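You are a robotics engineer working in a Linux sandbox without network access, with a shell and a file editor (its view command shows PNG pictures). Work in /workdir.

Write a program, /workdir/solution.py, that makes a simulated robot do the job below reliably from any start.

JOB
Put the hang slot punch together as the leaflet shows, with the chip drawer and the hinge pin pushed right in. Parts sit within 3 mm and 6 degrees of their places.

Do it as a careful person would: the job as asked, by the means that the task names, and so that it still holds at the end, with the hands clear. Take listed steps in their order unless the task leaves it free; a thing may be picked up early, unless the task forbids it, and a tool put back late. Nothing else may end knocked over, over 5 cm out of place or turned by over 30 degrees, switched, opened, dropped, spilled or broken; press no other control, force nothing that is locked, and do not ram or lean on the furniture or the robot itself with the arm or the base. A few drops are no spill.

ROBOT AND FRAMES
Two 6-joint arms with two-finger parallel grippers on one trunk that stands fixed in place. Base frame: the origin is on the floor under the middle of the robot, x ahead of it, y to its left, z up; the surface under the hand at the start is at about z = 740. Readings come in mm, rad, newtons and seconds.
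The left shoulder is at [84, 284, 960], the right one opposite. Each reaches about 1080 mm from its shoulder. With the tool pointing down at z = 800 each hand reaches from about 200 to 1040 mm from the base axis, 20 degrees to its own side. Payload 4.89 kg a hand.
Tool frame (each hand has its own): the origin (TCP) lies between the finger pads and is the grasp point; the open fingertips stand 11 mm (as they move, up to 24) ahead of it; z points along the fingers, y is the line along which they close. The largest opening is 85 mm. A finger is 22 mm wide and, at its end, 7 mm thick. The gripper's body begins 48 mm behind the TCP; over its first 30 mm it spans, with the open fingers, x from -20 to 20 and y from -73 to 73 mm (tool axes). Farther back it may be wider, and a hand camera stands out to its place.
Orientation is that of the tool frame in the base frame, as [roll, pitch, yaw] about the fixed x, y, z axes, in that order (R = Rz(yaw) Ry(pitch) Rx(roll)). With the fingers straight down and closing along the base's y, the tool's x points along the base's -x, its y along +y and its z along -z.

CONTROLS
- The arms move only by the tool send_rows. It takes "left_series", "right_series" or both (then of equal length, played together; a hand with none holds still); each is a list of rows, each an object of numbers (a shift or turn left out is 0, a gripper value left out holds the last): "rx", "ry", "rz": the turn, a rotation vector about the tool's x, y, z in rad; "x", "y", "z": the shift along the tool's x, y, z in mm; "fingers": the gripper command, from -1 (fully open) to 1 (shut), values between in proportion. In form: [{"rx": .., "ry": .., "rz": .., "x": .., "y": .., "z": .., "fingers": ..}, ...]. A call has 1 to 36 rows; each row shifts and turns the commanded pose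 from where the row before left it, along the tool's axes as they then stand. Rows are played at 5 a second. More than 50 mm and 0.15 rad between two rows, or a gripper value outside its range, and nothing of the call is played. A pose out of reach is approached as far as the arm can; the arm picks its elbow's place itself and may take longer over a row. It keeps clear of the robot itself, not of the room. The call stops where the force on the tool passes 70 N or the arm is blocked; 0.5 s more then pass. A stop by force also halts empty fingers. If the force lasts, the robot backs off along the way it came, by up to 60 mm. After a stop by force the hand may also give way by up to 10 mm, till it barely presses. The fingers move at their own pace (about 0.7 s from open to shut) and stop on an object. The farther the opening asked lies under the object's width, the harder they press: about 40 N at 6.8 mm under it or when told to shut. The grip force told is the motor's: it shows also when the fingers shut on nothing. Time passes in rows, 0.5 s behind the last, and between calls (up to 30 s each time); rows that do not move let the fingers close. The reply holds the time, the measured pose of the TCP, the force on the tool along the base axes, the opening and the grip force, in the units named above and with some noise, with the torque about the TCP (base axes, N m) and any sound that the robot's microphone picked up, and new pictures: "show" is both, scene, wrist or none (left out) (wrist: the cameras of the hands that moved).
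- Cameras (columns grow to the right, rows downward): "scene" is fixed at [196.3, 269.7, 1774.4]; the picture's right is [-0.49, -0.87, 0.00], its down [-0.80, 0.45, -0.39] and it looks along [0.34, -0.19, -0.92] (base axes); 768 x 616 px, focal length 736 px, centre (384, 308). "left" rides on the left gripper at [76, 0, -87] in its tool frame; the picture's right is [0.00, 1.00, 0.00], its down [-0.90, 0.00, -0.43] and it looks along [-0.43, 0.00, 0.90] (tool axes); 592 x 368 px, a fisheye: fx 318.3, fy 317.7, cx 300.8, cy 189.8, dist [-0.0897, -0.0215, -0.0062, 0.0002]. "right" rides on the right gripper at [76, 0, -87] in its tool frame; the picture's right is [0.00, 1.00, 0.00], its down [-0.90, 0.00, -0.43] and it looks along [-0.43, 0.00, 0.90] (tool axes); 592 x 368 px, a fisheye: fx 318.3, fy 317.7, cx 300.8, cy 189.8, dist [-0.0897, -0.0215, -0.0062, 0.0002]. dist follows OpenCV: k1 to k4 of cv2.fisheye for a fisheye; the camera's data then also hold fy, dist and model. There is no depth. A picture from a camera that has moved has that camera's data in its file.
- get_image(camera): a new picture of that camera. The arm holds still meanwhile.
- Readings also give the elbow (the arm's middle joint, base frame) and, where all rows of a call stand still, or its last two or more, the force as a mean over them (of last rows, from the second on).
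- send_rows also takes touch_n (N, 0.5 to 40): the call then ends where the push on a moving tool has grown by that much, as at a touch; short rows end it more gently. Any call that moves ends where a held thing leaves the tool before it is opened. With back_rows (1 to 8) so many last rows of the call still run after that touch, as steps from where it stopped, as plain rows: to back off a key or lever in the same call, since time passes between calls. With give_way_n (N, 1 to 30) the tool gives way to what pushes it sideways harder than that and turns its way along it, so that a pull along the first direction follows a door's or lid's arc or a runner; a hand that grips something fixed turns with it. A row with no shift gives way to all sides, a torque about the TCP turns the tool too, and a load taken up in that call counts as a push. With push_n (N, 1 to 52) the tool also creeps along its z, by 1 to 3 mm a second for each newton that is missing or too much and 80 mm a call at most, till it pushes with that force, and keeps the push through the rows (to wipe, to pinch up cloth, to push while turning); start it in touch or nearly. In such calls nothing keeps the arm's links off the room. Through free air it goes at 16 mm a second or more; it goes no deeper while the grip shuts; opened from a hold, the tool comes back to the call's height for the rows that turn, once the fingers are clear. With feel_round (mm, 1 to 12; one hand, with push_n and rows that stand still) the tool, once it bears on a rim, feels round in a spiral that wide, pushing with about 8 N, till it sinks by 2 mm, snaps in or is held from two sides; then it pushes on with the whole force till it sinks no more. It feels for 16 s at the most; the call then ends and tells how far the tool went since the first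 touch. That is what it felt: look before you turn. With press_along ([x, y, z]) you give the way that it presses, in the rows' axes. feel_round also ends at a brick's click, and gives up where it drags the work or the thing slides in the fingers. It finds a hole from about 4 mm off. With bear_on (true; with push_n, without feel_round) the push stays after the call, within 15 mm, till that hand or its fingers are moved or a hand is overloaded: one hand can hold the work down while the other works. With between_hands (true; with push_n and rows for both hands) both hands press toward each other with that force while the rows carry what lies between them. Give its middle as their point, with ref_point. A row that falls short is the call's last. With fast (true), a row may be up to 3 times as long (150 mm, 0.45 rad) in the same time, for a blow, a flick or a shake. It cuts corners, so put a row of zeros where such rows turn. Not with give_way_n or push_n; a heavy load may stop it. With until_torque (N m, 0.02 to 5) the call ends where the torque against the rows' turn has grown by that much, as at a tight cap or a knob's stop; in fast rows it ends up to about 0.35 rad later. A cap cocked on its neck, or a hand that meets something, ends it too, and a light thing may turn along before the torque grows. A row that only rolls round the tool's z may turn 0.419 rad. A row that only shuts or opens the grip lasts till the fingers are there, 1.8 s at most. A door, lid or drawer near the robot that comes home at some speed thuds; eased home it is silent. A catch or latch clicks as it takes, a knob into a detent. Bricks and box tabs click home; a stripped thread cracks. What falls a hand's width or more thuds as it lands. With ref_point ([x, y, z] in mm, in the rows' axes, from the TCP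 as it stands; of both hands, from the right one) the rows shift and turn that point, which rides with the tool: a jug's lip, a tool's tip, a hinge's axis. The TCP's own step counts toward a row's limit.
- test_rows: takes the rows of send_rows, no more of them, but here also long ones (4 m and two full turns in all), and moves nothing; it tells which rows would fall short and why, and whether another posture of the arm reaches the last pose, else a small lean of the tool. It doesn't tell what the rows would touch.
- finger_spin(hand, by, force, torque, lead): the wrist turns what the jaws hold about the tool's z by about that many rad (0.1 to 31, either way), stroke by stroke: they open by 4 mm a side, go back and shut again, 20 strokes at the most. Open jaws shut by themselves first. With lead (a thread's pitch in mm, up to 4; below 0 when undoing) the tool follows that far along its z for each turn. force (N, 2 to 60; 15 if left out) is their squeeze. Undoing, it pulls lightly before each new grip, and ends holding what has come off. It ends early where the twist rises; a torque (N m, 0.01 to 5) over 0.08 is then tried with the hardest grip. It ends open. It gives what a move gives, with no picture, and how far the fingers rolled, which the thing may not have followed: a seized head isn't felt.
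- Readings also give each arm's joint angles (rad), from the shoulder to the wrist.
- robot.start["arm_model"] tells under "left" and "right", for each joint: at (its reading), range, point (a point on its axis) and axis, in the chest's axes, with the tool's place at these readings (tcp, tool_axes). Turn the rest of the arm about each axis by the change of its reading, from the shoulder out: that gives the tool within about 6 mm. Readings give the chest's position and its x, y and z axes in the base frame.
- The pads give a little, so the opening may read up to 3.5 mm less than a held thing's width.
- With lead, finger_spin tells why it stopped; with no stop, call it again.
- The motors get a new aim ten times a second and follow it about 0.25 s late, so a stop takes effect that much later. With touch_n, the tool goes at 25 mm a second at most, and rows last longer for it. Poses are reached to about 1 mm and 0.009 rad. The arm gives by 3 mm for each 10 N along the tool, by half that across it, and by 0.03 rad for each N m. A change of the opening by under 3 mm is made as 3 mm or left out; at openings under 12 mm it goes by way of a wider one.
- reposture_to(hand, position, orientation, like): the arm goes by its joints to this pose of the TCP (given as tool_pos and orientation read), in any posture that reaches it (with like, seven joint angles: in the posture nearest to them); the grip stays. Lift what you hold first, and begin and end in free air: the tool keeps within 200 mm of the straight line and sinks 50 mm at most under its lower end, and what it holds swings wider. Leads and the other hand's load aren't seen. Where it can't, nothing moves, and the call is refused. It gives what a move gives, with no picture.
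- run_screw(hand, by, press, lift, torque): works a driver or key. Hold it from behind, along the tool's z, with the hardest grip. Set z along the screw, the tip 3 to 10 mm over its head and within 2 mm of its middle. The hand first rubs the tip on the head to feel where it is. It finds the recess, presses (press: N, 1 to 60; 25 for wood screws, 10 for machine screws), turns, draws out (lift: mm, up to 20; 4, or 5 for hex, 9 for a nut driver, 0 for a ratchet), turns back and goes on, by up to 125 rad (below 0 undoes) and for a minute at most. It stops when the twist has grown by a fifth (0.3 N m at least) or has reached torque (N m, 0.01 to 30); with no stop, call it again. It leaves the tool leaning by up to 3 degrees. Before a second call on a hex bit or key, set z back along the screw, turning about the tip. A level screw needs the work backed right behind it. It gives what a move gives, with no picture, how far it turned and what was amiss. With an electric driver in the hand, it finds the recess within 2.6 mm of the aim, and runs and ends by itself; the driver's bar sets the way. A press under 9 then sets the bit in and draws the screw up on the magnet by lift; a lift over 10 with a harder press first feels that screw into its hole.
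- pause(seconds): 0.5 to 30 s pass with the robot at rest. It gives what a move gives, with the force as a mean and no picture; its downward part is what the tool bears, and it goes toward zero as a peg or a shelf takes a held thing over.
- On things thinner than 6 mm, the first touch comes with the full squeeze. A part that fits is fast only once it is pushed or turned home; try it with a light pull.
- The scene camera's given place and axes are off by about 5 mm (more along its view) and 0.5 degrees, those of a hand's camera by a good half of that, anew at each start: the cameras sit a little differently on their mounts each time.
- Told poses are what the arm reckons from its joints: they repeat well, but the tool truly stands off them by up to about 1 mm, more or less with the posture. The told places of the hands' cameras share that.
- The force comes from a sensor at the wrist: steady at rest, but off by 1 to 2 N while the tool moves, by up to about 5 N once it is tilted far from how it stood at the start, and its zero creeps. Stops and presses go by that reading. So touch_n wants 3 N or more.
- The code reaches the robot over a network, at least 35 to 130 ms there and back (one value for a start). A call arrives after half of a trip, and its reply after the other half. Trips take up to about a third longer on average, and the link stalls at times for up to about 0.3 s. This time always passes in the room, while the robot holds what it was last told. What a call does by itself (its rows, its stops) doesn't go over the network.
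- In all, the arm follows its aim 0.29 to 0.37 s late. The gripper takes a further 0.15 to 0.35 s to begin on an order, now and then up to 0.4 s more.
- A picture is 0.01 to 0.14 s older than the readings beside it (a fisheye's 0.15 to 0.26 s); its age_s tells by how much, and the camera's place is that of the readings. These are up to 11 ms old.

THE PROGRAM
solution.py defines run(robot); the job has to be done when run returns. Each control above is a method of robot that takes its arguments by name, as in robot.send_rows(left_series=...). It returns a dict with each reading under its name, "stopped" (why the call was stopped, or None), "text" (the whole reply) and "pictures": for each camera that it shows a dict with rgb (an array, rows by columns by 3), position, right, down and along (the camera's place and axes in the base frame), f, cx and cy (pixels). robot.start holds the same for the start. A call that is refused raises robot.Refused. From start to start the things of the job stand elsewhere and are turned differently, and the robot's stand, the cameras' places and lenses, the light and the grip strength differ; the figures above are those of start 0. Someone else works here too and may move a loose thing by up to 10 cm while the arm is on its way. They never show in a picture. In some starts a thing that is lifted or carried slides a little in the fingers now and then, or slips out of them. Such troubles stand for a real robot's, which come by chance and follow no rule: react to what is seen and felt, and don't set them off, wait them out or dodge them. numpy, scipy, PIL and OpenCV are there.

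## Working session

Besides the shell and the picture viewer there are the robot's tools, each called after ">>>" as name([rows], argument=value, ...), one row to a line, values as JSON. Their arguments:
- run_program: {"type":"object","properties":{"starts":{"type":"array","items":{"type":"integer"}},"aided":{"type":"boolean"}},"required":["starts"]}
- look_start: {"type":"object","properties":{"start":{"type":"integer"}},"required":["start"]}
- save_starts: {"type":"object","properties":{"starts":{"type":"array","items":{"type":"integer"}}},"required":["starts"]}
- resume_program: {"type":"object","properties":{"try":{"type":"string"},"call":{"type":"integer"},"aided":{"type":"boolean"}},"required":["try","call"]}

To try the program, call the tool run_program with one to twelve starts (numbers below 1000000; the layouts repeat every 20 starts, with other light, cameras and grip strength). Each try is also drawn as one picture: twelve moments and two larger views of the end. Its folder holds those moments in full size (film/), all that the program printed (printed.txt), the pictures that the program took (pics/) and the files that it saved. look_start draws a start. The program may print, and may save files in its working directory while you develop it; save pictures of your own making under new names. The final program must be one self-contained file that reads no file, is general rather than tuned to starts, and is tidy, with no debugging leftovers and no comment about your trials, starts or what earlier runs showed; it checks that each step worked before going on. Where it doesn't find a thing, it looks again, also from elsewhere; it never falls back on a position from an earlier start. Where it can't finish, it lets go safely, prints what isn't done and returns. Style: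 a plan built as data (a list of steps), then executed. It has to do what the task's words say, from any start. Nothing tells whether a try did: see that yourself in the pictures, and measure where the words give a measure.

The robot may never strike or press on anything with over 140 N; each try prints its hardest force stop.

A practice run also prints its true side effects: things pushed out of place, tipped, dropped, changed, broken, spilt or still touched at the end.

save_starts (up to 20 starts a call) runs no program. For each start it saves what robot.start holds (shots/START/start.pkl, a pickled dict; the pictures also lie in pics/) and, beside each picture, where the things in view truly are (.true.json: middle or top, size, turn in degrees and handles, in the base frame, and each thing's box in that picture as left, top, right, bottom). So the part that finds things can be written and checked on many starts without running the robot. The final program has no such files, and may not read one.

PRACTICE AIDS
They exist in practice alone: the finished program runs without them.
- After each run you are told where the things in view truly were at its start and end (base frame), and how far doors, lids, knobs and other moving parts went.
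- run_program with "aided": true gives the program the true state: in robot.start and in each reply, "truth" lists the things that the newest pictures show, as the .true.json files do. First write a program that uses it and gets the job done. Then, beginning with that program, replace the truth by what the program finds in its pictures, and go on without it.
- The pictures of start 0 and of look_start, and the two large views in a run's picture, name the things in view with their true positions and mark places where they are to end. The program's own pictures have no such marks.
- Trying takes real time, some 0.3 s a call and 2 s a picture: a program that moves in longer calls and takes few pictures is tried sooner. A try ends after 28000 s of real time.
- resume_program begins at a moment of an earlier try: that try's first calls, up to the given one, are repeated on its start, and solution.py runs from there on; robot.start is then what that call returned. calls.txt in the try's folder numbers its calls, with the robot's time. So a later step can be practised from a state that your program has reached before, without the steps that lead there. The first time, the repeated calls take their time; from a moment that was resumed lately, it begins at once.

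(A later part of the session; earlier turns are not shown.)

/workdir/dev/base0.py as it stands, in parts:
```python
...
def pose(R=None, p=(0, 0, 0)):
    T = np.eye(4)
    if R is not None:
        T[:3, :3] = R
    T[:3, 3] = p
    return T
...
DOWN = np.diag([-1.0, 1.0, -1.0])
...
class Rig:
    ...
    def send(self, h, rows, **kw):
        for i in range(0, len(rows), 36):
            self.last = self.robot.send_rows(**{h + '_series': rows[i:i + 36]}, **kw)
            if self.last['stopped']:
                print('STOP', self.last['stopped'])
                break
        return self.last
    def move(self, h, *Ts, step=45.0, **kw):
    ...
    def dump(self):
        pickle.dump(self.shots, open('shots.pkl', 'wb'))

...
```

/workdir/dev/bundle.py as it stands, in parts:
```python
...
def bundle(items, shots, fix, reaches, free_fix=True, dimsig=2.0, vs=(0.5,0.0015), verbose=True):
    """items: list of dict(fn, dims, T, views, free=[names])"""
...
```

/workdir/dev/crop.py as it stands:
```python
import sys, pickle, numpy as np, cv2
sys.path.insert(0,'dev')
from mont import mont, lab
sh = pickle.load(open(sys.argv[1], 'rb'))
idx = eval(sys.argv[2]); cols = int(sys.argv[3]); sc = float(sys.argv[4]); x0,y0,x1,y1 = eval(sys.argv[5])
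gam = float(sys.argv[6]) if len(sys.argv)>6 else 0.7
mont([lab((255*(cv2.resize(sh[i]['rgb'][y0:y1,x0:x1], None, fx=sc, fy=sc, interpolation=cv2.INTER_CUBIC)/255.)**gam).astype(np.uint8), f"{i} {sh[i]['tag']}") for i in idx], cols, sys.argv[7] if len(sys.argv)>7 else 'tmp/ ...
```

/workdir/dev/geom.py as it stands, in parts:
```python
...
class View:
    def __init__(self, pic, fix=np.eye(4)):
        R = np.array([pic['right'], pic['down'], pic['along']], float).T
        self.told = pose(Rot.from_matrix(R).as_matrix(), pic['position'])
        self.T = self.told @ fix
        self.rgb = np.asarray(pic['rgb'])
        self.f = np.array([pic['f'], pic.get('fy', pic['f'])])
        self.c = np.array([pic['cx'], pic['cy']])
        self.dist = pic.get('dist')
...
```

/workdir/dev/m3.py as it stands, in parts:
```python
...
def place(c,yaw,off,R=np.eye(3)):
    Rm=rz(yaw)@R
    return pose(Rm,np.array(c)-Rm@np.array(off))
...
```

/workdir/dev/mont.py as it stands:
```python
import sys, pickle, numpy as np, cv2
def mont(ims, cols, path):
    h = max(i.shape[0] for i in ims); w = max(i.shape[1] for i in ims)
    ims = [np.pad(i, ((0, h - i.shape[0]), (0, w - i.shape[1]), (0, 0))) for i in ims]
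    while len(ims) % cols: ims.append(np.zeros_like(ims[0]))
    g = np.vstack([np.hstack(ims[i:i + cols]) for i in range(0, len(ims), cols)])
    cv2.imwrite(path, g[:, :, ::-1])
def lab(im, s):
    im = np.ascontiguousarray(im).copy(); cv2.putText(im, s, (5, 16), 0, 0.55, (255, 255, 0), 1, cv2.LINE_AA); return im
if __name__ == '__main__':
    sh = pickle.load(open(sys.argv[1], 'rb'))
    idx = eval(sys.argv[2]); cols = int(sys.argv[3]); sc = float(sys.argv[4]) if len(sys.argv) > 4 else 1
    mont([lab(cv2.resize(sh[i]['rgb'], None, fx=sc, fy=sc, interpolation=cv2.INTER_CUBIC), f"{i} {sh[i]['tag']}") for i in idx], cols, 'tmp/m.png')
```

View /workdir/tmp/m.png

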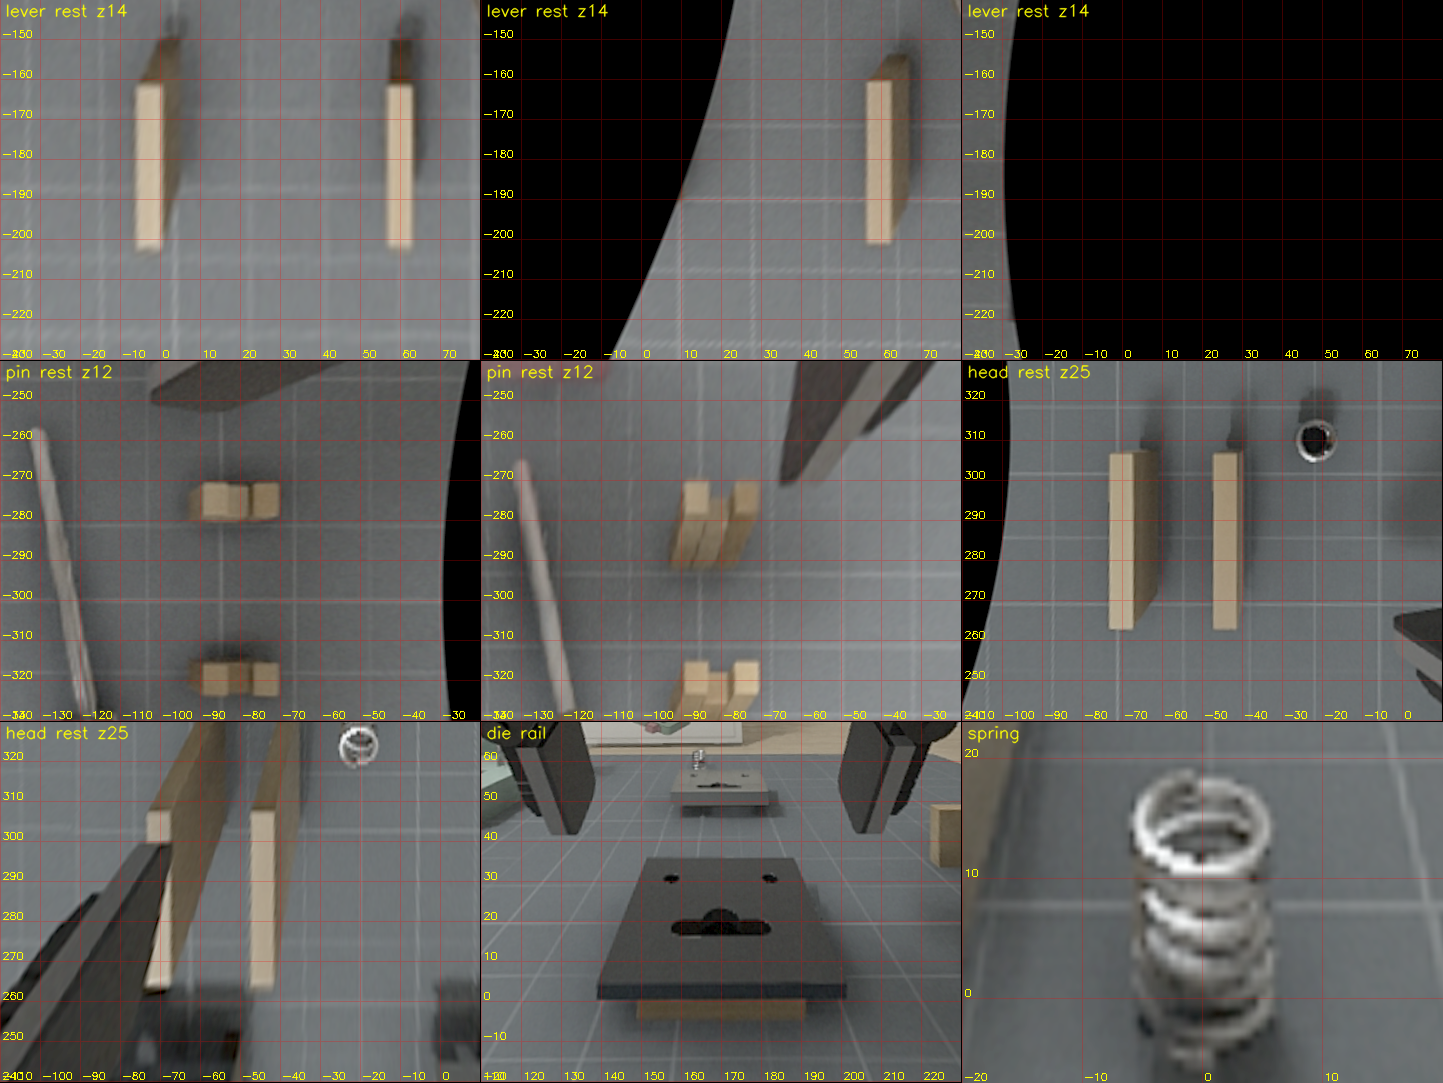

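```bash
cd /workdir
cat dev/base0.py > solution.py; cat >> solution.py <<'EOF'

def run(robot):
    g = Rig(robot)
    h = 'left'
    g.move(h, pose(DOWN, [520, 0, 900]))
    log = []
    cmd = np.zeros(6)
    def step(v, tag, n=1):
        nonlocal cmd
        v = np.array(v, float); cmd = cmd + v
        g.send(h, [dict(zip(('x', 'y', 'z', 'rx', 'ry', 'rz'), map(float, v / n)))] * n)
        r = g.last
        log.append((tag, cmd.copy(), r['left_tool_pos'], r['left_orientation'], r['left_joint angles']))
    step([0] * 6, 'zero')
    for ax in (1, 0):
        for s in (1, -1):
            for i in range(14):
                step(np.eye(6)[ax] * 0.3 * s, f'ramp{ax}')
    for s in (1, -1):
        for i in range(12):
            step(np.eye(6)[5] * 0.002 * s, 'rampyaw')
    for i in range(30):
        step([0, 0, 1, 0, 0, 0], 'down')
    step([0, 0, -30, 0, 0, 0], 'back')
    rng = np.random.default_rng(0)
    for i in range(25):
        v = np.r_[rng.normal(0, 3, 3), rng.normal(0, 0.02, 3) * 0]
        step(v, 'out'); step(-v, 'back')
    for i in range(10):
        v = np.r_[rng.normal(0, 15, 3), rng.normal(0, 0.02, 3) * 0]
        step(v, 'out2', 2); step(-v, 'back2', 6)
    pickle.dump(log, open('log.pkl', 'wb'))
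EOF
```

```text
(no output)
```

>>> run_program(starts=[13])

```text
start 13: the program ran to its end; ended at 193 s after 183 calls; force stops 0; side effects: none; picture: runs/004_start13/film.png
truly, at the start (base frame, mm): chip drawer middle [584.0, -304.0, 754.0], turned -6.0 degrees; die plate middle [444.0, 154.0, 756.0], turned -90.0 degrees; guide block middle [558.0, 154.0, 757.0], turned -90.0 degrees; return spring middle [650.0, 261.0, 754.0], turned -63.0 degrees; return spring middle [447.0, 213.0, 754.0], turned -101.0 degrees; punch head middle [544.0, 342.0, 754.0], turned -123.0 degrees; slot punch lever middle [412.0, -64.0, 753.0], turned 83.0 degrees; hinge pin middle [426.0, -421.0, 749.0], turned 169.0 degrees; punch leaflet middle [823.0, -100.0, 873.0], turned -90.0 degrees; slot punch body middle [574.0, -16.0, 781.0], turned -90.0 degrees; grey work mat middle [532.0, -16.0, 755.0], turned -90.0 degrees
truly, at the end (base frame, mm): chip drawer middle [584.0, -304.0, 754.0], turned -6.0 degrees; die plate middle [444.0, 154.0, 756.0], turned -90.0 degrees; guide block middle [558.0, 154.0, 757.0], turned -90.0 degrees; return spring middle [650.0, 261.0, 754.0], turned -63.0 degrees; return spring middle [447.0, 213.0, 754.0], turned -101.0 degrees; punch head middle [544.0, 342.0, 754.0], turned -123.0 degrees; slot punch lever middle [412.0, -64.0, 753.0], turned 83.0 degrees; hinge pin middle [426.0, -421.0, 749.0], turned 169.0 degrees; slot punch body middle [574.0, -16.0, 781.0], turned -90.0 degrees; grey work mat middle [532.0, -16.0, 755.0], turned -90.0 degrees; punch leaflet middle [823.0, -100.0, 873.0], turned -90.0 degrees
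move left [520.   0. 900.] err [-0.1  0.   0.3] [-0.0016 -0.002   0.0006]
```

```bash
cd /workdir; python3 - <<'EOF'
import pickle, numpy as np, cv2
log=pickle.load(open('runs/004_start13/log.pkl','rb'))
from scipy.spatial.transform import Rotation as Rot
D=np.diag([-1.,1,-1])
rows=[]
for tag,c,p,o,q in log:
    e=np.array(p)-(np.array([520,0,900])+D@c[:3])
    r=Rot.from_matrix(Rot.from_euler('xyz',o).as_matrix()@D).as_rotvec()*1000
    rows.append((tag,c,e,r,np.array(q)))
q0=rows[0][4]
def show(t,n=100):
    for tag,c,e,r,q in [x for x in rows if x[0].startswith(t)][:n]:
        print(tag,np.round(c[[0,1,2]],1),round(c[5]*1000),'e',np.round(e,1),'r',np.round(r).astype(int),'q',np.round((q-q0)*1000).astype(int)[[0,1,3,4,5,6]])
show('ramp1',24); show('rampyaw',18); show('down',10)
for t in ('back','back2','down'):
    E=np.array([x[2] for x in rows if x[0]==t]); R=np.array([x[3] for x in rows if x[0]==t]); print(t,E.mean(0).round(2),E.std(0).round(2),R.mean(0).round(1),R.std(0).round(1))
print(np.array([np.r_[x[2],x[3]] for x in rows if x[0]=='back'][:14]).round(1))
EOF
```

```text
ramp1 [0.  0.3 0. ] 0 e [ 0.1 -0.3 -0.3] r [-1  0 -1] q [0 0 0 0 0 0]
ramp1 [0.  0.6 0. ] 0 e [ 0.1 -0.6 -0.3] r [-1  0 -1] q [0 0 0 0 0 0]
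ramp1 [0.  0.9 0. ] 0 e [ 0.2 -0.4 -0.3] r [-1  0 -1] q [-2 -2  2  0  0 -2]
ramp1 [0.  1.2 0. ] 0 e [ 0.2 -0.7 -0.3] r [-1  0 -1] q [-2 -2  2  0  0 -2]
ramp1 [0.  1.5 0. ] 0 e [ 0.2 -1.  -0.3] r [-1  0 -1] q [-2 -2  2  0  0 -2]
ramp1 [0.  1.8 0. ] 0 e [-0.4  0.  -0.1] r [-1  0 -1] q [-4 -3  5  2  0 -4]
ramp1 [0.  2.1 0. ] 0 e [-0.4 -0.5 -0.2] r [-1  0 -1] q [-2 -3  5  2  0 -4]
ramp1 [0.  2.4 0. ] 0 e [-0.4 -0.8 -0.1] r [-1  0 -1] q [-2 -3  5  2  0 -4]
ramp1 [0.  2.7 0. ] 0 e [-0.1 -0.2 -0.1] r [-1  0 -1] q [-4 -5  5  2  0 -4]
ramp1 [0. 3. 0.] 0 e [-0.2 -0.6 -0.2] r [-1  0 -1] q [-4 -5  5  2  0 -4]
ramp1 [0.  3.3 0. ] 0 e [-0.2 -0.9 -0.1] r [-1  0 -1] q [-4 -5  5  2  0 -4]
ramp1 [0.  3.6 0. ] 0 e [ 0.2 -0.5 -0.1] r [-1  0 -1] q [-6 -5  7  2  0 -6]
ramp1 [0.  3.9 0. ] 0 e [ 0.2 -0.8 -0.1] r [-1  0 -1] q [-6 -5  7  2  0 -6]
ramp1 [0.  4.2 0. ] 0 e [ 0.2 -1.1 -0.1] r [-1  0 -1] q [-6 -5  7  2  0 -6]
ramp1 [0.  3.9 0. ] 0 e [ 0.2 -0.8 -0.1] r [-1  0 -1] q [-6 -5  7  2  0 -6]
ramp1 [0.  3.6 0. ] 0 e [ 0.2 -0.5 -0.1] r [-1  0 -1] q [-6 -5  7  2  0 -6]
ramp1 [0.  3.3 0. ] 0 e [ 0.2 -0.2 -0.1] r [-1  0 -1] q [-6 -5  7  2  0 -6]
ramp1 [0. 3. 0.] 0 e [-0.3 -0.9 -0.2] r [-1  0 -1] q [-4 -5  5  2  0 -4]
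ramp1 [0.  2.7 0. ] 0 e [-0.3 -0.6 -0.2] r [-1  0 -1] q [-4 -5  5  2  0 -4]
ramp1 [0.  2.4 0. ] 0 e [-0.3 -0.3 -0.2] r [-1  0 -1] q [-4 -5  5  2  0 -4]
ramp1 [0.  2.1 0. ] 0 e [-0.3 -0.  -0.2] r [-1  0 -1] q [-4 -5  5  2  0 -4]
ramp1 [0.  1.8 0. ] 0 e [-0.4 -0.4  0. ] r [-1  0 -1] q [-2 -3  3  0  0 -2]
ramp1 [0.  1.5 0. ] 0 e [-0.4 -0.1  0. ] r [-1  0 -1] q [-2 -3  3  2  0 -2]
ramp1 [0.  1.2 0. ] 0 e [-0.4  0.2  0. ] r [-1  0 -1] q [-2 -3  3  2  0 -2]
rampyaw [0. 0. 0.] 2 e [ 0.1 -0.6  0.1] r [-1  0 -1] q [ 0  0 -2 -2  0  0]
rampyaw [0. 0. 0.] 4 e [ 0.1 -0.6  0.1] r [-1  0 -1] q [ 0  0 -2 -2  0  0]
rampyaw [0. 0. 0.] 6 e [ 0.1 -0.6  0.1] r [ 0  0 -9] q [ 0  0 -2 -2  0 -9]
rampyaw [0. 0. 0.] 8 e [ 0.1 -0.6  0.1] r [ 0  0 -9] q [ 0  0 -2 -2  0 -9]
rampyaw [0. 0. 0.] 10 e [ 0.1 -0.6  0.1] r [ 0  0 -9] q [ 0  0 -2 -2  0 -9]
rampyaw [0. 0. 0.] 12 e [ 0.1 -0.6  0.1] r [ 0  0 -9] q [ 0  0 -2 -2  0 -9]
rampyaw [0. 0. 0.] 14 e [ 0.1 -0.6  0.1] r [ 0  0 -9] q [ 0  0 -2 -2  0 -9]
rampyaw [0. 0. 0.] 16 e [ 0.1 -0.6  0.1] r [  0   0 -18] q [  0   0  -2  -2   0 -18]
rampyaw [0. 0. 0.] 18 e [ 0.1 -0.6  0.1] r [  0   0 -18] q [  0   0  -2  -2   0 -18]
rampyaw [0. 0. 0.] 20 e [ 0.1 -0.6  0.1] r [  0   0 -18] q [  0   0  -2  -2   0 -18]
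rampyaw [0. 0. 0.] 22 e [ 0.1 -0.6  0.1] r [  0   0 -18] q [  0   0  -2  -2   0 -18]
rampyaw [0. 0. 0.] 24 e [ 0.1 -0.6  0.2] r [  1   0 -27] q [  0   0  -2  -2   0 -27]
rampyaw [0. 0. 0.] 22 e [ 0.1 -0.6  0.2] r [  1   0 -27] q [  0   0  -2  -2   0 -27]
rampyaw [0. 0. 0.] 20 e [ 0.1 -0.6  0.2] r [  0   0 -18] q [  0   0  -2  -2   0 -18]
rampyaw [0. 0. 0.] 18 e [ 0.1 -0.6  0.2] r [  0   0 -18] q [  0   0  -2  -2   0 -18]
rampyaw [0. 0. 0.] 16 e [ 0.1 -0.6  0.2] r [  0   0 -18] q [  0   0  -2  -2   0 -18]
rampyaw [0. 0. 0.] 14 e [ 0.1 -0.6  0.2] r [  0   0 -18] q [  0   0  -2  -2   0 -18]
rampyaw [0. 0. 0.] 12 e [ 0.1 -0.6  0.2] r [ 0  0 -9] q [ 0  0 -2 -2  0 -9]
down [0. 0. 1.] 0 e [ 0.  -0.7  0.3] r [0 0 0] q [0 0 0 2 0 0]
down [0. 0. 2.] 0 e [ 0.1 -0.7  0.2] r [0 0 0] q [0 2 0 4 0 0]
down [0. 0. 3.] 0 e [ 0.  -0.5  0.2] r [0 0 0] q [0 4 2 5 0 0]
down [0. 0. 4.] 0 e [ 0.3 -0.7  0.3] r [0 0 0] q [0 5 3 9 0 0]
down [0. 0. 5.] 0 e [ 0.2 -0.7  0.2] r [0 0 0] q [ 0  5  3 11  0  0]
down [0. 0. 6.] 0 e [ 0.1 -0.6  0.1] r [0 0 0] q [ 0  7  5 12  0  0]
down [0. 0. 7.] 0 e [ 0.3 -0.5  0.2] r [0 0 0] q [ 0  9  5 16  0  0]
down [0. 0. 8.] 0 e [ 0.1 -0.7  0. ] r [0 0 0] q [ 0 11  7 18  0  0]
down [0. 0. 9.] 0 e [ 0.4 -0.5  0.1] r [0 0 0] q [ 0 11  9 19  0  0]
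down [ 0.  0. 10.] 0 e [ 0.3 -0.6 -0.3] r [0 0 0] q [ 0 12  9 23  0  0]
back [-0.02 -0.47 -0.03] [0.21 0.17 0.25] [-0.4 -0.2  0.4] [1.  0.4 0. ]
back2 [-0.11 -0.31 -0.23] [0.34 0.24 0.33] [-0.8 -0.   0.4] [1. 0. 0.]
down [ 0.11 -0.54 -0.22] [0.14 0.12 0.33] [0.3 0.  0.4] [0.5 0.  0. ]
[[ 0.1 -0.5 -0.2 -1.6 -1.   0.4]
 [-0.1 -0.4 -0.1  0.4  0.   0.4]
 [-0.6 -0.2  0.1  0.4  0.   0.4]
 [ 0.2 -0.3  0.2 -1.6 -1.   0.4]
 [ 0.  -0.2  0.1  0.4  0.   0.4]
 [-0.3 -0.2 -0.6  0.4  0.   0.4]
 [ 0.  -0.5 -0.2 -1.6 -0.   0.4]
 [-0.2 -0.4 -0.5 -1.6 -0.   0.4]
 [-0.4 -0.4  0.4  0.4  0.   0.4]
 [ 0.1 -0.3 -0.1  0.4  0.   0.4]
 [ 0.  -0.3  0.   0.4  0.   0.4]
 [-0.1 -0.5  0.1 -1.6 -0.   0.4]
 [ 0.  -0.4  0.2  0.4  0.   0.4]
 [ 0.1 -0.6  0.1 -1.6 -0.   0.4]]
```

```bash
mkdir -p /workdir/src && cd /workdir
cat > src/p1_geometry.py <<'EOF'
"""Assembles the hang slot punch in the leaflet's order.

Every part has an edge model. Colour says roughly where a part lies, and fitting its edges in the
hand cameras' pictures says exactly where. A held part is measured against the body just before it
goes in, goes in under a force guard, and is looked at again once the fingers have let go.
Lengths are in mm, angles in degrees unless a name says otherwise, poses are 4x4 matrices.
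"""
import itertools
import math
from dataclasses import dataclass
from functools import lru_cache

import cv2
import numpy as np
from scipy.spatial import ConvexHull
from scipy.spatial.transform import Rotation

# ---------------------------------------------------------------------------------- geometry

X, Y, Z = np.eye(3)
norm = np.linalg.norm


def pose(R=None, p=(0, 0, 0)):
    T = np.eye(4)
    if R is not None:
        T[:3, :3] = R
    T[:3, 3] = p
    return T


def shift(p):
    return pose(None, p)


def turn(axis, degrees):
    return pose(cv2.Rodrigues(np.asarray(axis, float) * math.radians(degrees))[0])


def inv(T):
    return pose(T[:3, :3].T, -T[:3, :3].T @ T[:3, 3])


def apply(T, points):
    return np.asarray(points, float) @ T[:3, :3].T + T[:3, 3]


def from_twist(v):
    return pose(cv2.Rodrigues(np.array(v[3:], float))[0], v[:3])


def to_twist(T):
    return np.r_[T[:3, 3], Rotation.from_matrix(T[:3, :3]).as_rotvec()]


def angle(a, b):
    return math.degrees(math.atan2(norm(np.cross(a, b)), np.dot(a, b)))


def swing(a, b):
    """The least turn that takes direction a to direction b."""
    axis = np.cross(a, b)
    if norm(axis) < 1e-9:
        axis = np.cross(a, (0.36, 0.48, 0.8))
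    return turn(axis / norm(axis), angle(a, b))


def heading(T):
    return math.degrees(math.atan2(T[1, 0], T[0, 0]))


def placed(R, point, at):
    """The pose with the turn of R that brings its own `point` to `at`."""
    return pose(R[:3, :3], np.asarray(at, float) - R[:3, :3] @ np.asarray(point, float))


class Trouble(Exception):
    """A step did not work out; it may be tried again."""


EOF
cat > src/p2_shapes.py <<'EOF'
# ------------------------------------------------------------------------------------ shapes

class Shape:
    """Sample points on a thing's edges, and the convex solids that it is made of."""

    def __init__(self, gap=2.0):
        self.gap, self.samples, self.solids = gap, [], []

    def line(self, a, b, r0=0.0, r1=None):
        """A straight edge; with radii, the two outlines of a round rod along it."""
        a, b = np.array(a, float), np.array(b, float)
        n = max(1, round(norm(b - a) / self.gap))
        for s in (np.arange(n) + 0.5) / n:
            r = r0 if r1 is None else r0 + s * (r1 - r0)
            self.samples += [np.r_[a + s * (b - a), (b - a) / norm(b - a), k] for k in {r, -r}]

    def path(self, points, closed=True):
        for a, b in zip(points, list(points[1:]) + ([points[0]] if closed else [])):
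            self.line(a, b)

    def arc(self, centre, u, v, r, start=0, end=360, n=14):
        for a in np.radians(start + (end - start) * (np.arange(n) + 0.5) / n):
            c, s = math.cos(a), math.sin(a)
            self.samples.append(np.r_[centre + r * (c * u + s * v), c * v - s * u, 0])

    def solid(self, points):
        self.solids.append(np.array(points, float))

    def block(self, xs, ys, zs):
        self.solid(list(itertools.product(xs, ys, zs)))

    def drum(self, a, b, u, v, r):
        self.solid([c + r * (math.cos(t) * u + math.sin(t) * v) for c in (a, b) for t in np.arange(10) * math.pi / 5])

    def prism(self, outline, ys):
        """The edges of an (x, z) outline drawn out along y."""
        for y in ys:
            self.path([(x, y, z) for x, z in outline])
        for x, z in outline:
            self.line((x, ys[0], z), (x, ys[1], z))

    def box(self, xs, ys, zs):
        self.prism([(xs[0], zs[0]), (xs[1], zs[0]), (xs[1], zs[1]), (xs[0], zs[1])], ys)
        self.block(xs, ys, zs)

    def done(self):
        samples = np.array(self.samples).reshape(-1, 7)
        self.points, self.tangents, self.radii = samples[:, :3], samples[:, 3:6], samples[:, 6]
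        self.planes = [np.unique(np.round(ConvexHull(s).equations, 5), axis=0) for s in self.solids]
        self.corners = np.vstack(self.solids)
        self.centre = (self.corners.min(0) + self.corners.max(0)) / 2
        self.radius = norm(self.corners - self.centre, axis=1).max()
        return self

    def seen_from(self, eye):
        side = np.cross(self.tangents, self.points - eye)
        return self.points + side * (self.radii / (norm(side, axis=1) + 1e-9))[:, None]

    def hides(self, points, eye, shrink=0.25):
        """Which points have a solid between them and the eye."""
        hidden = np.zeros(len(points), bool)
        for planes in self.planes:
            rate = (eye - points) @ planes[:, :3].T
            cross = -(points @ planes[:, :3].T + planes[:, 3] + shrink) / np.where(abs(rate) < 1e-9, 1e-9, rate)
            enter, leave = np.where(rate < 0, cross, 0).max(1), np.where(rate >= 0, cross, 1).min(1)
            hidden |= np.maximum(enter, 0) < np.minimum(leave, 1)
        return hidden

    def distance(self, points):
        """At least how far the nearest of the points is from the solids; below 0 inside."""
        return min((points @ planes[:, :3].T + planes[:, 3]).max(1).min() for planes in self.planes)


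POST_X, POST_Y, POST_TOP = 3.0, 17.0, 57.0
BODY_SIDE = 38.0


def body_shape():
    """Origin under the middle of the base; the tower is at +x, the drawer's tunnel at -y."""
    s, top, side = Shape(), 19.6, BODY_SIDE
    s.line((-59, -28.7, top), (-59, 28.7, top))
    s.line((33.2, -side, top), (33.2, side, top))
    s.path([(-26, -15.7, top), (-9.1, -15.7, top), (-9.1, 15.7, top), (-26, 15.7, top)])
    s.path([(-39.3, -side, 15.4), (-0.9, -side, 15.4), (-0.9, -side, 1.5)], closed=False)
    s.line((-39.3, -side, 1.5), (-39.3, -side, 15.4))
    s.solid([(x, k * y, z) for x, y in ((-59, 28.7), (-56.3, 35.3), (-49.7, side), (59, side))
             for k in (-1, 1) for z in (0, top)])
    for x, z in ((33.2, 52.5), (36.3, 52.5), (53.6, 52.5), (59, 52.5)):
        s.line((x, -28.8, z), (x, 28.8, z))
    for xs, z in (((33.2, 59), 50), ((33.2, 36.3), 52.5), ((53.6, 59), 52.5)):
        s.block(xs, (-28.8, 28.8), (top, z))
    cheek = [(33.2, top), (33.2, 64.6), (34.7, 68.2), (38.3, 69.7), (53.9, 69.7), (57.5, 68.2), (59, 64.6), (59, top)]
    for k in (-1, 1):
        s.line((-49.7, k * side, top), (33.2, k * side, top))
        s.arc((-49.7, k * 28.7, top), -X, k * Y, 9.3, 0, 90, 6)
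        for y, foot in ((k * 28.8, 52.5), (k * side, top)):
            s.path([(x, y, max(z, foot)) for x, z in cheek], closed=False)
            s.arc((45, y, 60), X, Z, 3.35)
        s.solid([(x, k * y, z) for x, z in cheek for y in (28.8, side)])
        foot = np.array([POST_X, k * POST_Y, 0])
        s.line(foot + top * Z, foot + 50 * Z, 2.5)
        s.drum(foot + top * Z, foot + POST_TOP * Z, X, Y, 2.4)
    return s.done()


def plate_shape(front, height, step=None):
    """Die plate or guide block. Origin on the underside between the two post holes."""
    s, ys = Shape(), (-28.55, 28.55)
    if step:
        s.prism([(front, step), (-14, step), (-14, 0), (14, 0), (14, height), (front, height)], ys)
        s.block((front, 14), ys, (step, height))
        s.block((-14, 14), ys, (0, height))
    else:
        s.box((front, 14), ys, (0, height))
    for z, out in ((height, 0.02), (step or 0, -0.02)):
        s.line((-26, -10.8, z + out), (-26, 10.8, z + out))
        s.arc((-20.3, 0, z + out), X, Y, 5.2, -70, 70, 6)
        for k in (-1, 1):
            s.arc((-23, k * 10.8, z + out), X, k * Y, 3.0, 0, 180, 6)
            s.line((-20, k * 6, z + out), (-20, k * 10.8, z + out))
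            s.arc((0, k * POST_Y, height if out > 0 else 0), X, Y, 2.55)
    return s.done()


def head_shape():
    """Origin on the plate's underside between the two post holes; the punch hangs at -x."""
    s, top, tip = Shape(), 7.8, -23.4
    s.box((-28.2, 20.3), (-28.6, 28.6), (0, top))
    for z in (top, top + 3.5):
        s.arc((-0.8, 0, z), X, Y, 6.8, n=20)
    s.drum((-0.8, 0, top), (-0.8, 0, top + 3.5), X, Y, 6.8)
    for k in (-1, 1):
        for z in (0, top):
            s.arc((0, k * POST_Y, z), X, Y, 2.7)
        s.line((-22.9, k * 10.9, 0), (-22.9, k * 10.9, tip), 2.85)
        s.arc((-22.9, k * 10.9, tip), X, k * Y, 2.85, 0, 180, 6)
    s.line((-25.7, -10.9, tip), (-25.7, 10.9, tip))
    s.solid([(-22.9 + 2.85 * math.cos(a), k * (10.9 + 2.85 * math.sin(a)), z)
             for a in np.arange(5) * math.pi / 4 for k in (-1, 1) for z in (0, tip)])
    return s.done()


def drawer_shape():
    """Origin under the middle of the nose; the handle is at -y."""
    s, rim = Shape(), 11.8
    s.box((-18.5, 18.5), (-67.8, 0), (0.6, rim))
    s.path([(-15.6, -64.9, rim), (15.6, -64.9, rim), (15.6, -2.9, rim), (-15.6, -2.9, rim)])
    s.box((-10.9, 10.9), (-83.2, -68.1), (1.0, 16.4))
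    return s.done()


def spring_shape():
    """Origin under the middle; the axis is z."""
    s = Shape(gap=1.0)
    s.line((0, 0, 0.8), (0, 0, 14.8), 5.8)
    for z in (0.8, 14.8):
        s.arc((0, 0, z), X, Y, 5.8, n=28)
        s.arc((0, 0, z), X, Y, 4.3, n=16)
    s.drum(0.7 * Z, 14.9 * Z, X, Y, 5.8)
    return s.done()


def lever_shape():
    """Origin in the middle of the bore; the lever reaches out to -x."""
    s, ys = Shape(), (-27.7, 27.7)
    back = [(7.6, 8.8), (6.3, 11.8), (3.3, 13.1), (-46.7, 14.8), (-99.1, 11.5), (-99.1, 3)]
    for y in ys:
        s.path([(x, y, z) for x, z in back + [(-7.8, 3), (-7.8, -9.6), (7.6, -9.6)]])
        s.arc((0, y, 0), X, Z, 3.25)
    for x, z in ((-99.1, 11.5), (-99.1, 3), (-7.8, -9.6), (7.6, -9.6)):
        s.line((x, ys[0], z), (x, ys[1], z))
    s.line((3.3, ys[0], 8.8), (3.3, ys[1], 8.8), 4.3)
    s.solid([(x, y, z) for x, z in back + [(7.6, 3)] for y in ys])
    s.block((-7.8, 7.6), ys, (-9.6, 4))
    return s.done()


def pin_shape():
    """Origin in the knob's inner face; the tip is at +y."""
    s = Shape(gap=1.5)
    s.line(0 * Y, 68 * Y, 2.3)
    s.line(68 * Y, 76 * Y, 2.3, 1.6)
    s.arc(76 * Y, X, Z, 1.6, n=8)
    s.line(-14 * Y, 0 * Y, 6.65)
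    for y in (-14, 0):
        s.arc(y * Y, X, Z, 6.65, n=24)
    s.drum(-14 * Y, 0 * Y, X, Z, 6.65)
    s.drum(0 * Y, 68 * Y, X, Z, 2.3)
    s.drum(0 * Y, 76 * Y, X, Z, 1.6)
    return s.done()


MAT_HALF, MAT_THICKNESS = np.array([170.0, 400.0]), 6.0


def mat_shape():
    """The mat with its wooden rests. Origin in the middle of its top."""
    s = Shape(gap=3.0)
    for x in (-3, 60):
        s.box((x - 3, x + 3), (-200, -160), (0, 15))
    for y in (-274, -319):
        s.box((-89, -71), (y - 4, y + 4), (0, 12))
    for x in (-70, -44):
        s.box((x - 3, x + 3), (263, 307), (0, 25))
    s.block((-112, -64), (150, 190), (0, 8))
    s.block((6, 46), (150, 190), (0, 6))
    s.gap = 8.0
    s.path([(*(MAT_HALF * k), 0) for k in ((1, 1), (1, -1), (-1, -1), (-1, 1))])
    s.block((-MAT_HALF[0], MAT_HALF[0]), (-MAT_HALF[1], MAT_HALF[1]), (-MAT_THICKNESS, 0))
    return s.done()


def room_shape():
    """Keep-out zones in the mat's frame: the table, and the leaflet leaning back behind the mat."""
    s = Shape()
    s.block((-400, 600), (-900, 900), (-200, -MAT_THICKNESS))
    s.solid([(x, y, z) for x, z in ((190, -6), (275, 270), (500, 270), (500, -6)) for y in (-330, 330)])
    return s.done()


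CAMERA_IN_TOOL = pose(np.array([[0, 1, 0], [-0.9023, 0, -0.4311], [-0.4311, 0, 0.9023]]).T, (76, 0, -87))
FINGER_HALF_WIDTH = 11.0
FINGER_PROFILE = ((0, 7.0, 11), (18, 8.5, 11), (36, 15, 11), (46, 24, 14), (60, 31, 20))


def fingertip(opening):
    """How far the fingertips stand ahead of the TCP."""
    return math.sqrt(57.2 ** 2 - (opening / 2 - 5.5) ** 2) - 33.0


@lru_cache(None)
def gripper_shape(opening):
    """Fingers, body, camera and wrist in the tool frame; `skin` holds points on their surface."""
    s, tip, skin = Shape(), fingertip(opening), []
    ups, thicks, halves = zip(*FINGER_PROFILE)
    for k in (-1, 1):
        for pair in zip(FINGER_PROFILE, FINGER_PROFILE[1:]):
            s.solid([(x, k * (opening / 2 + y), tip - up) for up, thick, half in pair
                     for x in (-half, half) for y in (0, thick)])
        for up in (0, 4, 8, 13, 18, 24, 30, 36, 46, 60):
            thick, half = np.interp(up, ups, thicks), np.interp(up, ups, halves)
            skin += [(x, k * (opening / 2 + y), tip - up) for x in np.linspace(-half, half, 6)
                     for y in (0, thick / 2, thick)]
    span = 45 + opening / 3
    for xs, ys, zs in (((-20, 20), (-span, span), (-78, -48)), ((-38, 38), (-42, 42), (-150, -78)),
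                       ((62, 104), (-22, 22), (-118, -76)), ((-58, 58), (-58, 58), (-290, -150))):
        s.block(xs, ys, zs)
        skin += itertools.product(*(np.linspace(*ends, 4) for ends in (xs, ys, zs)))
    s.skin = np.array(skin)
    return s.done()


EOF
cat > src/p3_vision.py <<'EOF'
# ------------------------------------------------------------------------------------ vision

class Frame:
    """A pose under an optional parent. A fit may adjust it within `slack` (3 mm, 3 rad values)."""

    def __init__(self, T, slack=None, parent=None, shape=None):
        self.T, self.prior, self.slack, self.parent, self.shape = T, T, slack, parent, shape

    @property
    def world(self):
        return self.parent.world @ self.T if self.parent else self.T

    @property
    def centre(self):
        return apply(self.world, self.shape.centre)

    def chain(self):
        return [self] + (self.parent.chain() if self.parent else [])


ARM_SLACK = (0.5, 0.5, 0.5, 0.0015, 0.0015, 0.0015)


class View:
    """One picture with its camera. `mount` corrects the told camera pose, `shake` the arm's."""

    def __init__(self, picture, mount, grippers=()):
        axes = np.array([picture['right'], picture['down'], picture['along']], float).T
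        self.told = pose(Rotation.from_matrix(axes).as_matrix(), picture['position'])
        self.mount, self.shake, self.grippers = mount, Frame(np.eye(4), ARM_SLACK), list(grippers)
        self.focal = np.array([picture['f'], picture.get('fy', picture['f'])])
        self.middle, self.bend = np.array([picture['cx'], picture['cy']]), picture.get('dist')
        self.rgb = np.ascontiguousarray(picture['rgb'], np.uint8)
        self.size = np.array(self.rgb.shape[1::-1])
        self.soft = cv2.GaussianBlur(np.sqrt(self.rgb.astype(np.float32) * 255), (0, 0), 0.6)
        centre = self.soft[60:-60, 120:-120]
        self.grain = max(1.2, float(np.median(norm(centre[:, 2:] - centre[:, :-2], axis=2))) / 2)

    @property
    def world(self):
        return self.told @ self.mount.T @ self.shake.T

    def project(self, points):
        C = apply(inv(self.world), points)
        if self.bend is None:
            return C[..., :2] / np.maximum(C[..., 2:], 1e-3) * self.focal + self.middle
        r = np.hypot(C[..., 0], C[..., 1]) + 1e-9
        theta = np.minimum(np.arctan2(r, C[..., 2]), 1.3)
        bent = theta * np.polyval([*self.bend[::-1], 1], theta * theta)
        return C[..., :2] * (bent / r)[..., None] * self.focal + self.middle

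    def inside(self, pixels):
        ok = (pixels > 4).all(-1) & (pixels < self.size - 5).all(-1)
        return ok if self.bend is None else ok & (norm((pixels - self.middle) / self.focal, axis=-1) < 0.9)

    def sample(self, image, pixels):
        pixels = pixels.astype(np.float32)
        return cv2.remap(image, pixels[..., 0], pixels[..., 1], cv2.INTER_CUBIC, borderMode=cv2.BORDER_REPLICATE)

    def visible(self, shape, T, blockers=()):
        """The edge samples of a shape at pose T that this camera sees: points and tangents in the world."""
        eye = self.world[:3, 3]
        local = shape.seen_from(apply(inv(T), eye))
        keep = ~shape.hides(local, apply(inv(T), eye))
        points, tangents = apply(T, local[keep]), shape.tangents[keep] @ T[:3, :3].T
        rays = (points - eye) / norm(points - eye, axis=1)[:, None]
        keep = self.inside(self.project(points)) & (abs((rays * tangents).sum(1)) < 0.97)
        for other in blockers:
            back = inv(other.world)
            if norm(np.cross(other.centre - eye, rays), axis=1).min(initial=np.inf) < other.shape.radius:
                keep[keep] = ~other.shape.hides(apply(back, points[keep]), apply(back, eye),
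                                                -1.0 if other in self.grippers else 0.25)
        return points[keep], tangents[keep]

    def edges(self, points, tangents, reach):
        """Looks across each sample for an edge: its normal, distance (px) and weight."""
        pixels = self.project(points)
        along = self.project(points + 0.1 * tangents) - pixels
        along /= norm(along, axis=1)[:, None]
        normals = along[:, ::-1] * (-1, 1)
        steps = np.arange(-reach - 1.5, reach + 1.6, 0.5)
        across = pixels[:, None] + steps[:, None] * normals[:, None]
        profile = sum(self.sample(self.soft, across + k * along[:, None]) for k in (-1, 0, 1)) / 3
        slope, steps = norm(profile[:, 4:] - profile[:, :-4], axis=2) / 2, steps[3:-3]
        before, here, after = slope[:, :-2], slope[:, 1:-1], slope[:, 2:]
        peak = (here >= before) & (here > after) & (here > 1.5 * self.grain)
        best = np.arange(len(points)), (peak * np.sqrt(here) * np.exp(-1.4 * (steps / reach) ** 2)).argmax(1)
        a, b, c = before[best], here[best], after[best]
        offset = steps[best[1]] + 0.25 * (a - c) / np.minimum(a - 2 * b + c, -1e-6)
        return normals, offset * peak[best], np.minimum(b / (4 * self.grain + 4), 1) * peak[best]


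ROUGH, FINE = (9, 7, 5, 4, 3, 2, 2), (4, 3, 2, 2)


def fit(things, views, reaches=ROUGH, blockers=()):
    """Adjusts every frame with slack till the things' edges lie on the pictures' edges.

    Leaves in each thing's `score` the share of its visible edges that were found in place."""
    frames = [f for t in things for f in t.chain()] + [f for v in views for f in (v.mount, v.shake)]
    free = {f: 6 * i for i, f in enumerate(dict.fromkeys(f for f in frames if f.slack is not None))}
    firmness = np.concatenate([np.array(f.slack, float) ** -2 for f in free])
    for reach in reaches:
        H = np.diag(firmness)
        pull = -firmness * np.concatenate([to_twist(inv(f.prior) @ f.T) for f in free])
        for thing in things:
            found, seen = 0.0, 0
            for view in views:
                others = [t for t in dict.fromkeys((*things, *blockers, *view.grippers)) if t is not thing]
                points, tangents = view.visible(thing.shape, thing.world, others)
                if not len(points):
                    continue
                normals, offsets, weights = view.edges(points, tangents, reach)
                found, seen = found + (weights * np.exp(-offsets ** 2)).sum(), seen + len(points)
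                pixels = view.project(points)
                gain = np.stack([((view.project(points + 0.01 * e) - pixels) * normals).sum(1) / 0.01
                                 for e in (X, Y, Z)], 1)
                links = [(f, f.world, 1) for f in thing.chain()]
                links += [(view.mount, view.told @ view.mount.T, -1), (view.shake, view.world, -1)]
                J = np.zeros((len(points), len(pull)))
                for frame, T, sign in links:
                    if frame in free:
                        g = sign * gain @ T[:3, :3]
                        J[:, free[frame]:free[frame] + 6] = np.c_[g, np.cross(apply(inv(T), points), g)]
                weights = weights / (1 + (offsets / max(0.6, reach / 3)) ** 2) ** 2
                H += J.T @ (J * weights[:, None])
                pull += J.T @ (weights * offsets)
            thing.score, thing.seen = found / max(seen, 1), seen
        step = np.linalg.solve(H, pull)
        for frame, i in free.items():
            frame.T = frame.T @ from_twist(step[i:i + 6])
    return things[0].score


def ground(centre, half, cell):
    """A level grid of points round `centre`; rows run along y, columns along x."""
    xs, ys = (np.arange(-int(h / cell), int(h / cell) + 1) * cell for h in half)
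    return centre + np.stack([*np.meshgrid(xs, ys), np.zeros((len(ys), len(xs)))], -1)


def edge_field(view, grid):
    """The picture's edges on a level grid, as the cosine and sine of twice their direction."""
    pixels = view.project(grid)
    image = cv2.medianBlur(view.sample(view.soft, pixels), 3)
    gx, gy = (cv2.Sobel(image, cv2.CV_32F, *d) / 8 for d in ((1, 0), (0, 1)))
    field = np.stack([(gx * gx - gy * gy).sum(2), 2 * (gx * gy).sum(2)], -1)
    field *= (view.inside(pixels) / ((gx * gx + gy * gy).sum(2) + (3 * view.grain + 2) ** 2))[..., None]
    return cv2.GaussianBlur(field.astype(np.float32), (0, 0), 1.5)


def propose(shape, stances, views, spot, floor, spread, yaws, keep):
    """The poses near `spot` whose outlines match best, over ways of lying and of being turned."""
    cell = max(0.6, min(shape.radius / 40, 1.4), spread / 45)
    n, guesses = int(spread / cell), []
    centre = np.array([spot[0], spot[1], floor + 12])
    grid = ground(centre, [1.5 * shape.radius + spread + 15] * 2, cell)
    windows = [np.lib.stride_tricks.sliding_window_view(edge_field(v, grid), (2 * n + 1,) * 2, (0, 1)) for v in views]
    for stance, yaw in itertools.product(stances, yaws):
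        T = placed(turn(Z, yaw) @ stance, shape.centre, centre)
        T[2, 3] += floor - apply(T, shape.corners)[:, 2].min()
        total, count = 0, 0
        for view, window in zip(views, windows):
            points, tangents = (a[::2] for a in view.visible(shape, T))
            eye = view.world[:3, 3]
            a, b = ((eye + (p - eye) * ((centre[2] - eye[2]) / (p[:, 2:] - eye[2])))[:, :2]
                    for p in (points, points + tangents))
            twice = 2 * np.arctan2(*(b - a).T[::-1])
            i, j = np.clip(np.round((a - grid[0, 0, :2]) / cell).astype(int) - n, 0, len(window) - 1).T
            total = total - np.tensordot(np.c_[np.cos(twice), np.sin(twice)].astype(np.float32), window[j, i], 2)
            count += len(points)
        if count:
            j, i = np.unravel_index(total.argmax(), total.shape)
            guesses.append((total.max() / count ** 0.75, shift(((i - n) * cell, (j - n) * cell, 0)) @ T))
    best = []
    for _, T in sorted(guesses, key=lambda g: -g[0]):
        if len(best) < keep and all(norm(to_twist(inv(B) @ T) * (0.1, 0.1, 0.1, 3, 3, 3)) > 1.3 for B in best):
            best.append(T)
    return best


EOF
cat > src/p4_arm.py <<'EOF'
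# -------------------------------------------------------------------------------------- arms

DOWN = pose(np.diag([-1.0, 1.0, -1.0]))
WIDEST = 85.0


def lean_and_yaw(T):
    """Splits a tool pose into its lean from straight down (a rotation vector) and its yaw."""
    lean = swing(-Z, T[:3, 2])
    return to_twist(lean)[3:], heading(inv(lean) @ T @ DOWN)


def glide(A, B, pace, extra_yaw=0):
    """Evenly spaced tool poses from A (left out) to B."""
    (lean_a, yaw_a), (lean_b, yaw_b) = lean_and_yaw(A), lean_and_yaw(B)
    yaw = (yaw_b - yaw_a + 180) % 360 - 180 + extra_yaw
    n = max(1, math.ceil(max(norm(B[:3, 3] - A[:3, 3]) / pace,
                             (math.radians(abs(yaw)) + norm(lean_b - lean_a)) / 0.13)))
    return [from_twist(np.r_[A[:3, 3] + s * (B[:3, 3] - A[:3, 3]), lean_a + s * (lean_b - lean_a)])
            @ turn(Z, yaw_a + s * yaw) @ DOWN for s in np.arange(1, n + 1) / n]


class Arm:
    """One arm with its gripper and camera, driven by absolute tool poses."""

    def __init__(self, robot, readings, name):
        self.robot, self.readings, self.name = robot, readings, name
        self.side = 1 if name == 'left' else -1
        model = robot.start['arm_model'][name]
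        chest = pose(np.array(readings['chest axes']).T, readings['chest position'])
        self.moving = [i for i, (low, high) in enumerate(model['range']) if high > low]
        self.zero, self.limits = np.array(model['at'])[self.moving], np.array(model['range'])[self.moving]
        self.pivots = apply(chest, model['point'])[self.moving]
        self.axes = np.array(model['axis'])[self.moving] @ chest[:3, :3].T
        self.home = self.aim = self.tool
        self.mount = Frame(np.eye(4))

    @property
    def tool(self):
        R = Rotation.from_euler('xyz', self.readings[self.name + '_orientation']).as_matrix()
        return pose(R, self.readings[self.name + '_tool_pos'])

    @property
    def opening(self):
        return self.readings[self.name + '_grip_width']

    @property
    def force(self):
        return np.array(self.readings[self.name + '_wrist_force'])

    @property
    def gripper(self):
        return Frame(self.tool, shape=gripper_shape(round(self.opening)))

    def solve(self, T, joints):
        """Joint angles near `joints` that give tool pose T, or None."""
        for _ in range(25):
            M, columns = np.eye(4), []
            for pivot, axis, q in zip(self.pivots, self.axes, joints - self.zero):
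                columns.append((apply(M, pivot), M[:3, :3] @ axis))
                M = M @ placed(turn(axis, math.degrees(q)), pivot, pivot)
            M = M @ self.home
            error = np.r_[(T[:3, 3] - M[:3, 3]) / 300, to_twist(T @ inv(M))[3:]]
            if norm(error) < 0.005:
                return joints
            pivots, axes = np.array(columns).transpose(1, 0, 2)
            J = np.c_[np.cross(axes, M[:3, 3] - pivots) / 300, axes].T
            step = J.T @ np.linalg.solve(J @ J.T + 1e-4 * np.eye(6), error)
            joints = joints + step / max(1, abs(step).max() / 0.5)
        return None

    def within(self, joints, margin):
        return joints is not None and bool(
            ((joints > self.limits[:, 0] + margin) & (joints < self.limits[:, 1] - margin)).all())

    def reaches(self, T):
        """Whether the arm gets to T in its usual posture, with room left in every joint."""
        joints = self.solve(T, self.zero)
        if joints is not None:
            joints = np.r_[joints[:-1], (joints[-1] + math.pi) % math.tau - math.pi]
        return self.within(joints, np.array([0.1, 0.1, 0.2, 0.1, 0.1, 0.12])) and abs(math.sin(joints[4])) > 0.3

    def route(self, targets, pace):
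        """Poses through the targets, each time turning the way that the wrist allows."""
        poses, joints = [self.aim], np.array(self.readings[self.name + '_joint angles'])[self.moving]
        for target in targets:
            for extra_yaw in (0, 360, -360):
                leg, q = glide(poses[-1], target, pace, extra_yaw), joints
                for T in glide(poses[-1], target, 60, extra_yaw):
                    q = self.solve(T, q)
                    if not self.within(q, 0.02):
                        break
                else:
                    poses, joints = poses + leg, q
                    break
            else:
                raise Trouble(f'the {self.name} arm cannot get there')
        return poses

    def send(self, rows, **options):
        try:
            reply = self.robot.send_rows(**{self.name + '_series': rows}, **options)
        except self.robot.Refused as refusal:
            raise Trouble(f'a move was refused: {refusal}') from None
        self.readings.update(reply)
        return reply['stopped']

    def move(self, *targets, pace=40.0, opening=None, **options):
        """Moves through the targets. False if a touch or anything else ended it early."""
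        poses = self.route(targets, pace)
        for first in range(0, len(poses) - 1, 36):
            leg = poses[first:first + 37]
            rows = [dict(zip(('x', 'y', 'z', 'rx', 'ry', 'rz'), to_twist(inv(a) @ b).tolist()))
                    for a, b in zip(leg, leg[1:])]
            if opening is not None:
                rows[0]['fingers'] = 1 - 2 * min(opening, WIDEST) / WIDEST
            stopped = self.send(rows, **options)
            if stopped:
                self.aim = self.nearest_on(leg)
                return False
            self.aim = leg[-1]
        return True

    def nearest_on(self, poses):
        """Where on a path the arm stands, or its own pose if it has left the path."""
        at, best = self.tool[:3, 3], (2.0, self.tool)
        for A, B in zip(poses, poses[1:]):
            step = B[:3, 3] - A[:3, 3]
            s = np.clip((at - A[:3, 3]) @ step / (step @ step + 1e-9), 0, 1)
            T = A @ from_twist(s * to_twist(inv(A) @ B))
            best = min(best, (norm(to_twist(inv(T) @ self.tool) * (1, 1, 1, 60, 60, 60)), T), key=lambda c: c[0])
        return best[1]

    def go(self, *targets, **options):
        """A move through free air, which has to arrive."""
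        for _ in range(3):
            if not self.move(*targets, **options):
                raise Trouble(f'the {self.name} arm was stopped: {self.readings["stopped"]}')
            if norm(to_twist(inv(self.aim) @ self.tool) * (1, 1, 1, 100, 100, 100)) < 3:
                return
            self.aim, targets = self.tool, targets[-1:]
        raise Trouble(f'the {self.name} arm falls short')

    def settle(self, target, point, across):
        """Works the joints' play out, so that `point` (tool frame) is true across the given direction."""
        self.go(target)
        for tolerance in (0.25, 0.3, 0.4, 0.5):
            miss = apply(target, point) - apply(self.tool, point)
            miss -= across * (miss @ across)
            if norm(miss) < tolerance:
                break
            self.move(shift(0.8 * miss) @ self.aim)

    def grip(self, opening):
        self.send([dict(fingers=1 - 2 * min(opening, WIDEST) / WIDEST)])


EOF
python3 - <<'EOF'
import pickle
d=pickle.load(open('/workdir/shots/0/start.pkl','rb'))
print(list(d.keys()))
EOF
```

```text
['stopped', 'text', 't', 'left_tool_pos', 'left_orientation', 'left_wrist_force', 'left_moment', 'left_grip_width', 'left_grip_force', 'left_joint angles', 'left_elbow', 'right_tool_pos', 'right_orientation', 'right_wrist_force', 'right_moment', 'right_grip_width', 'right_grip_force', 'right_joint angles', 'right_elbow', 'chest position', 'chest axes', 'pictures', 'arm_model']
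```

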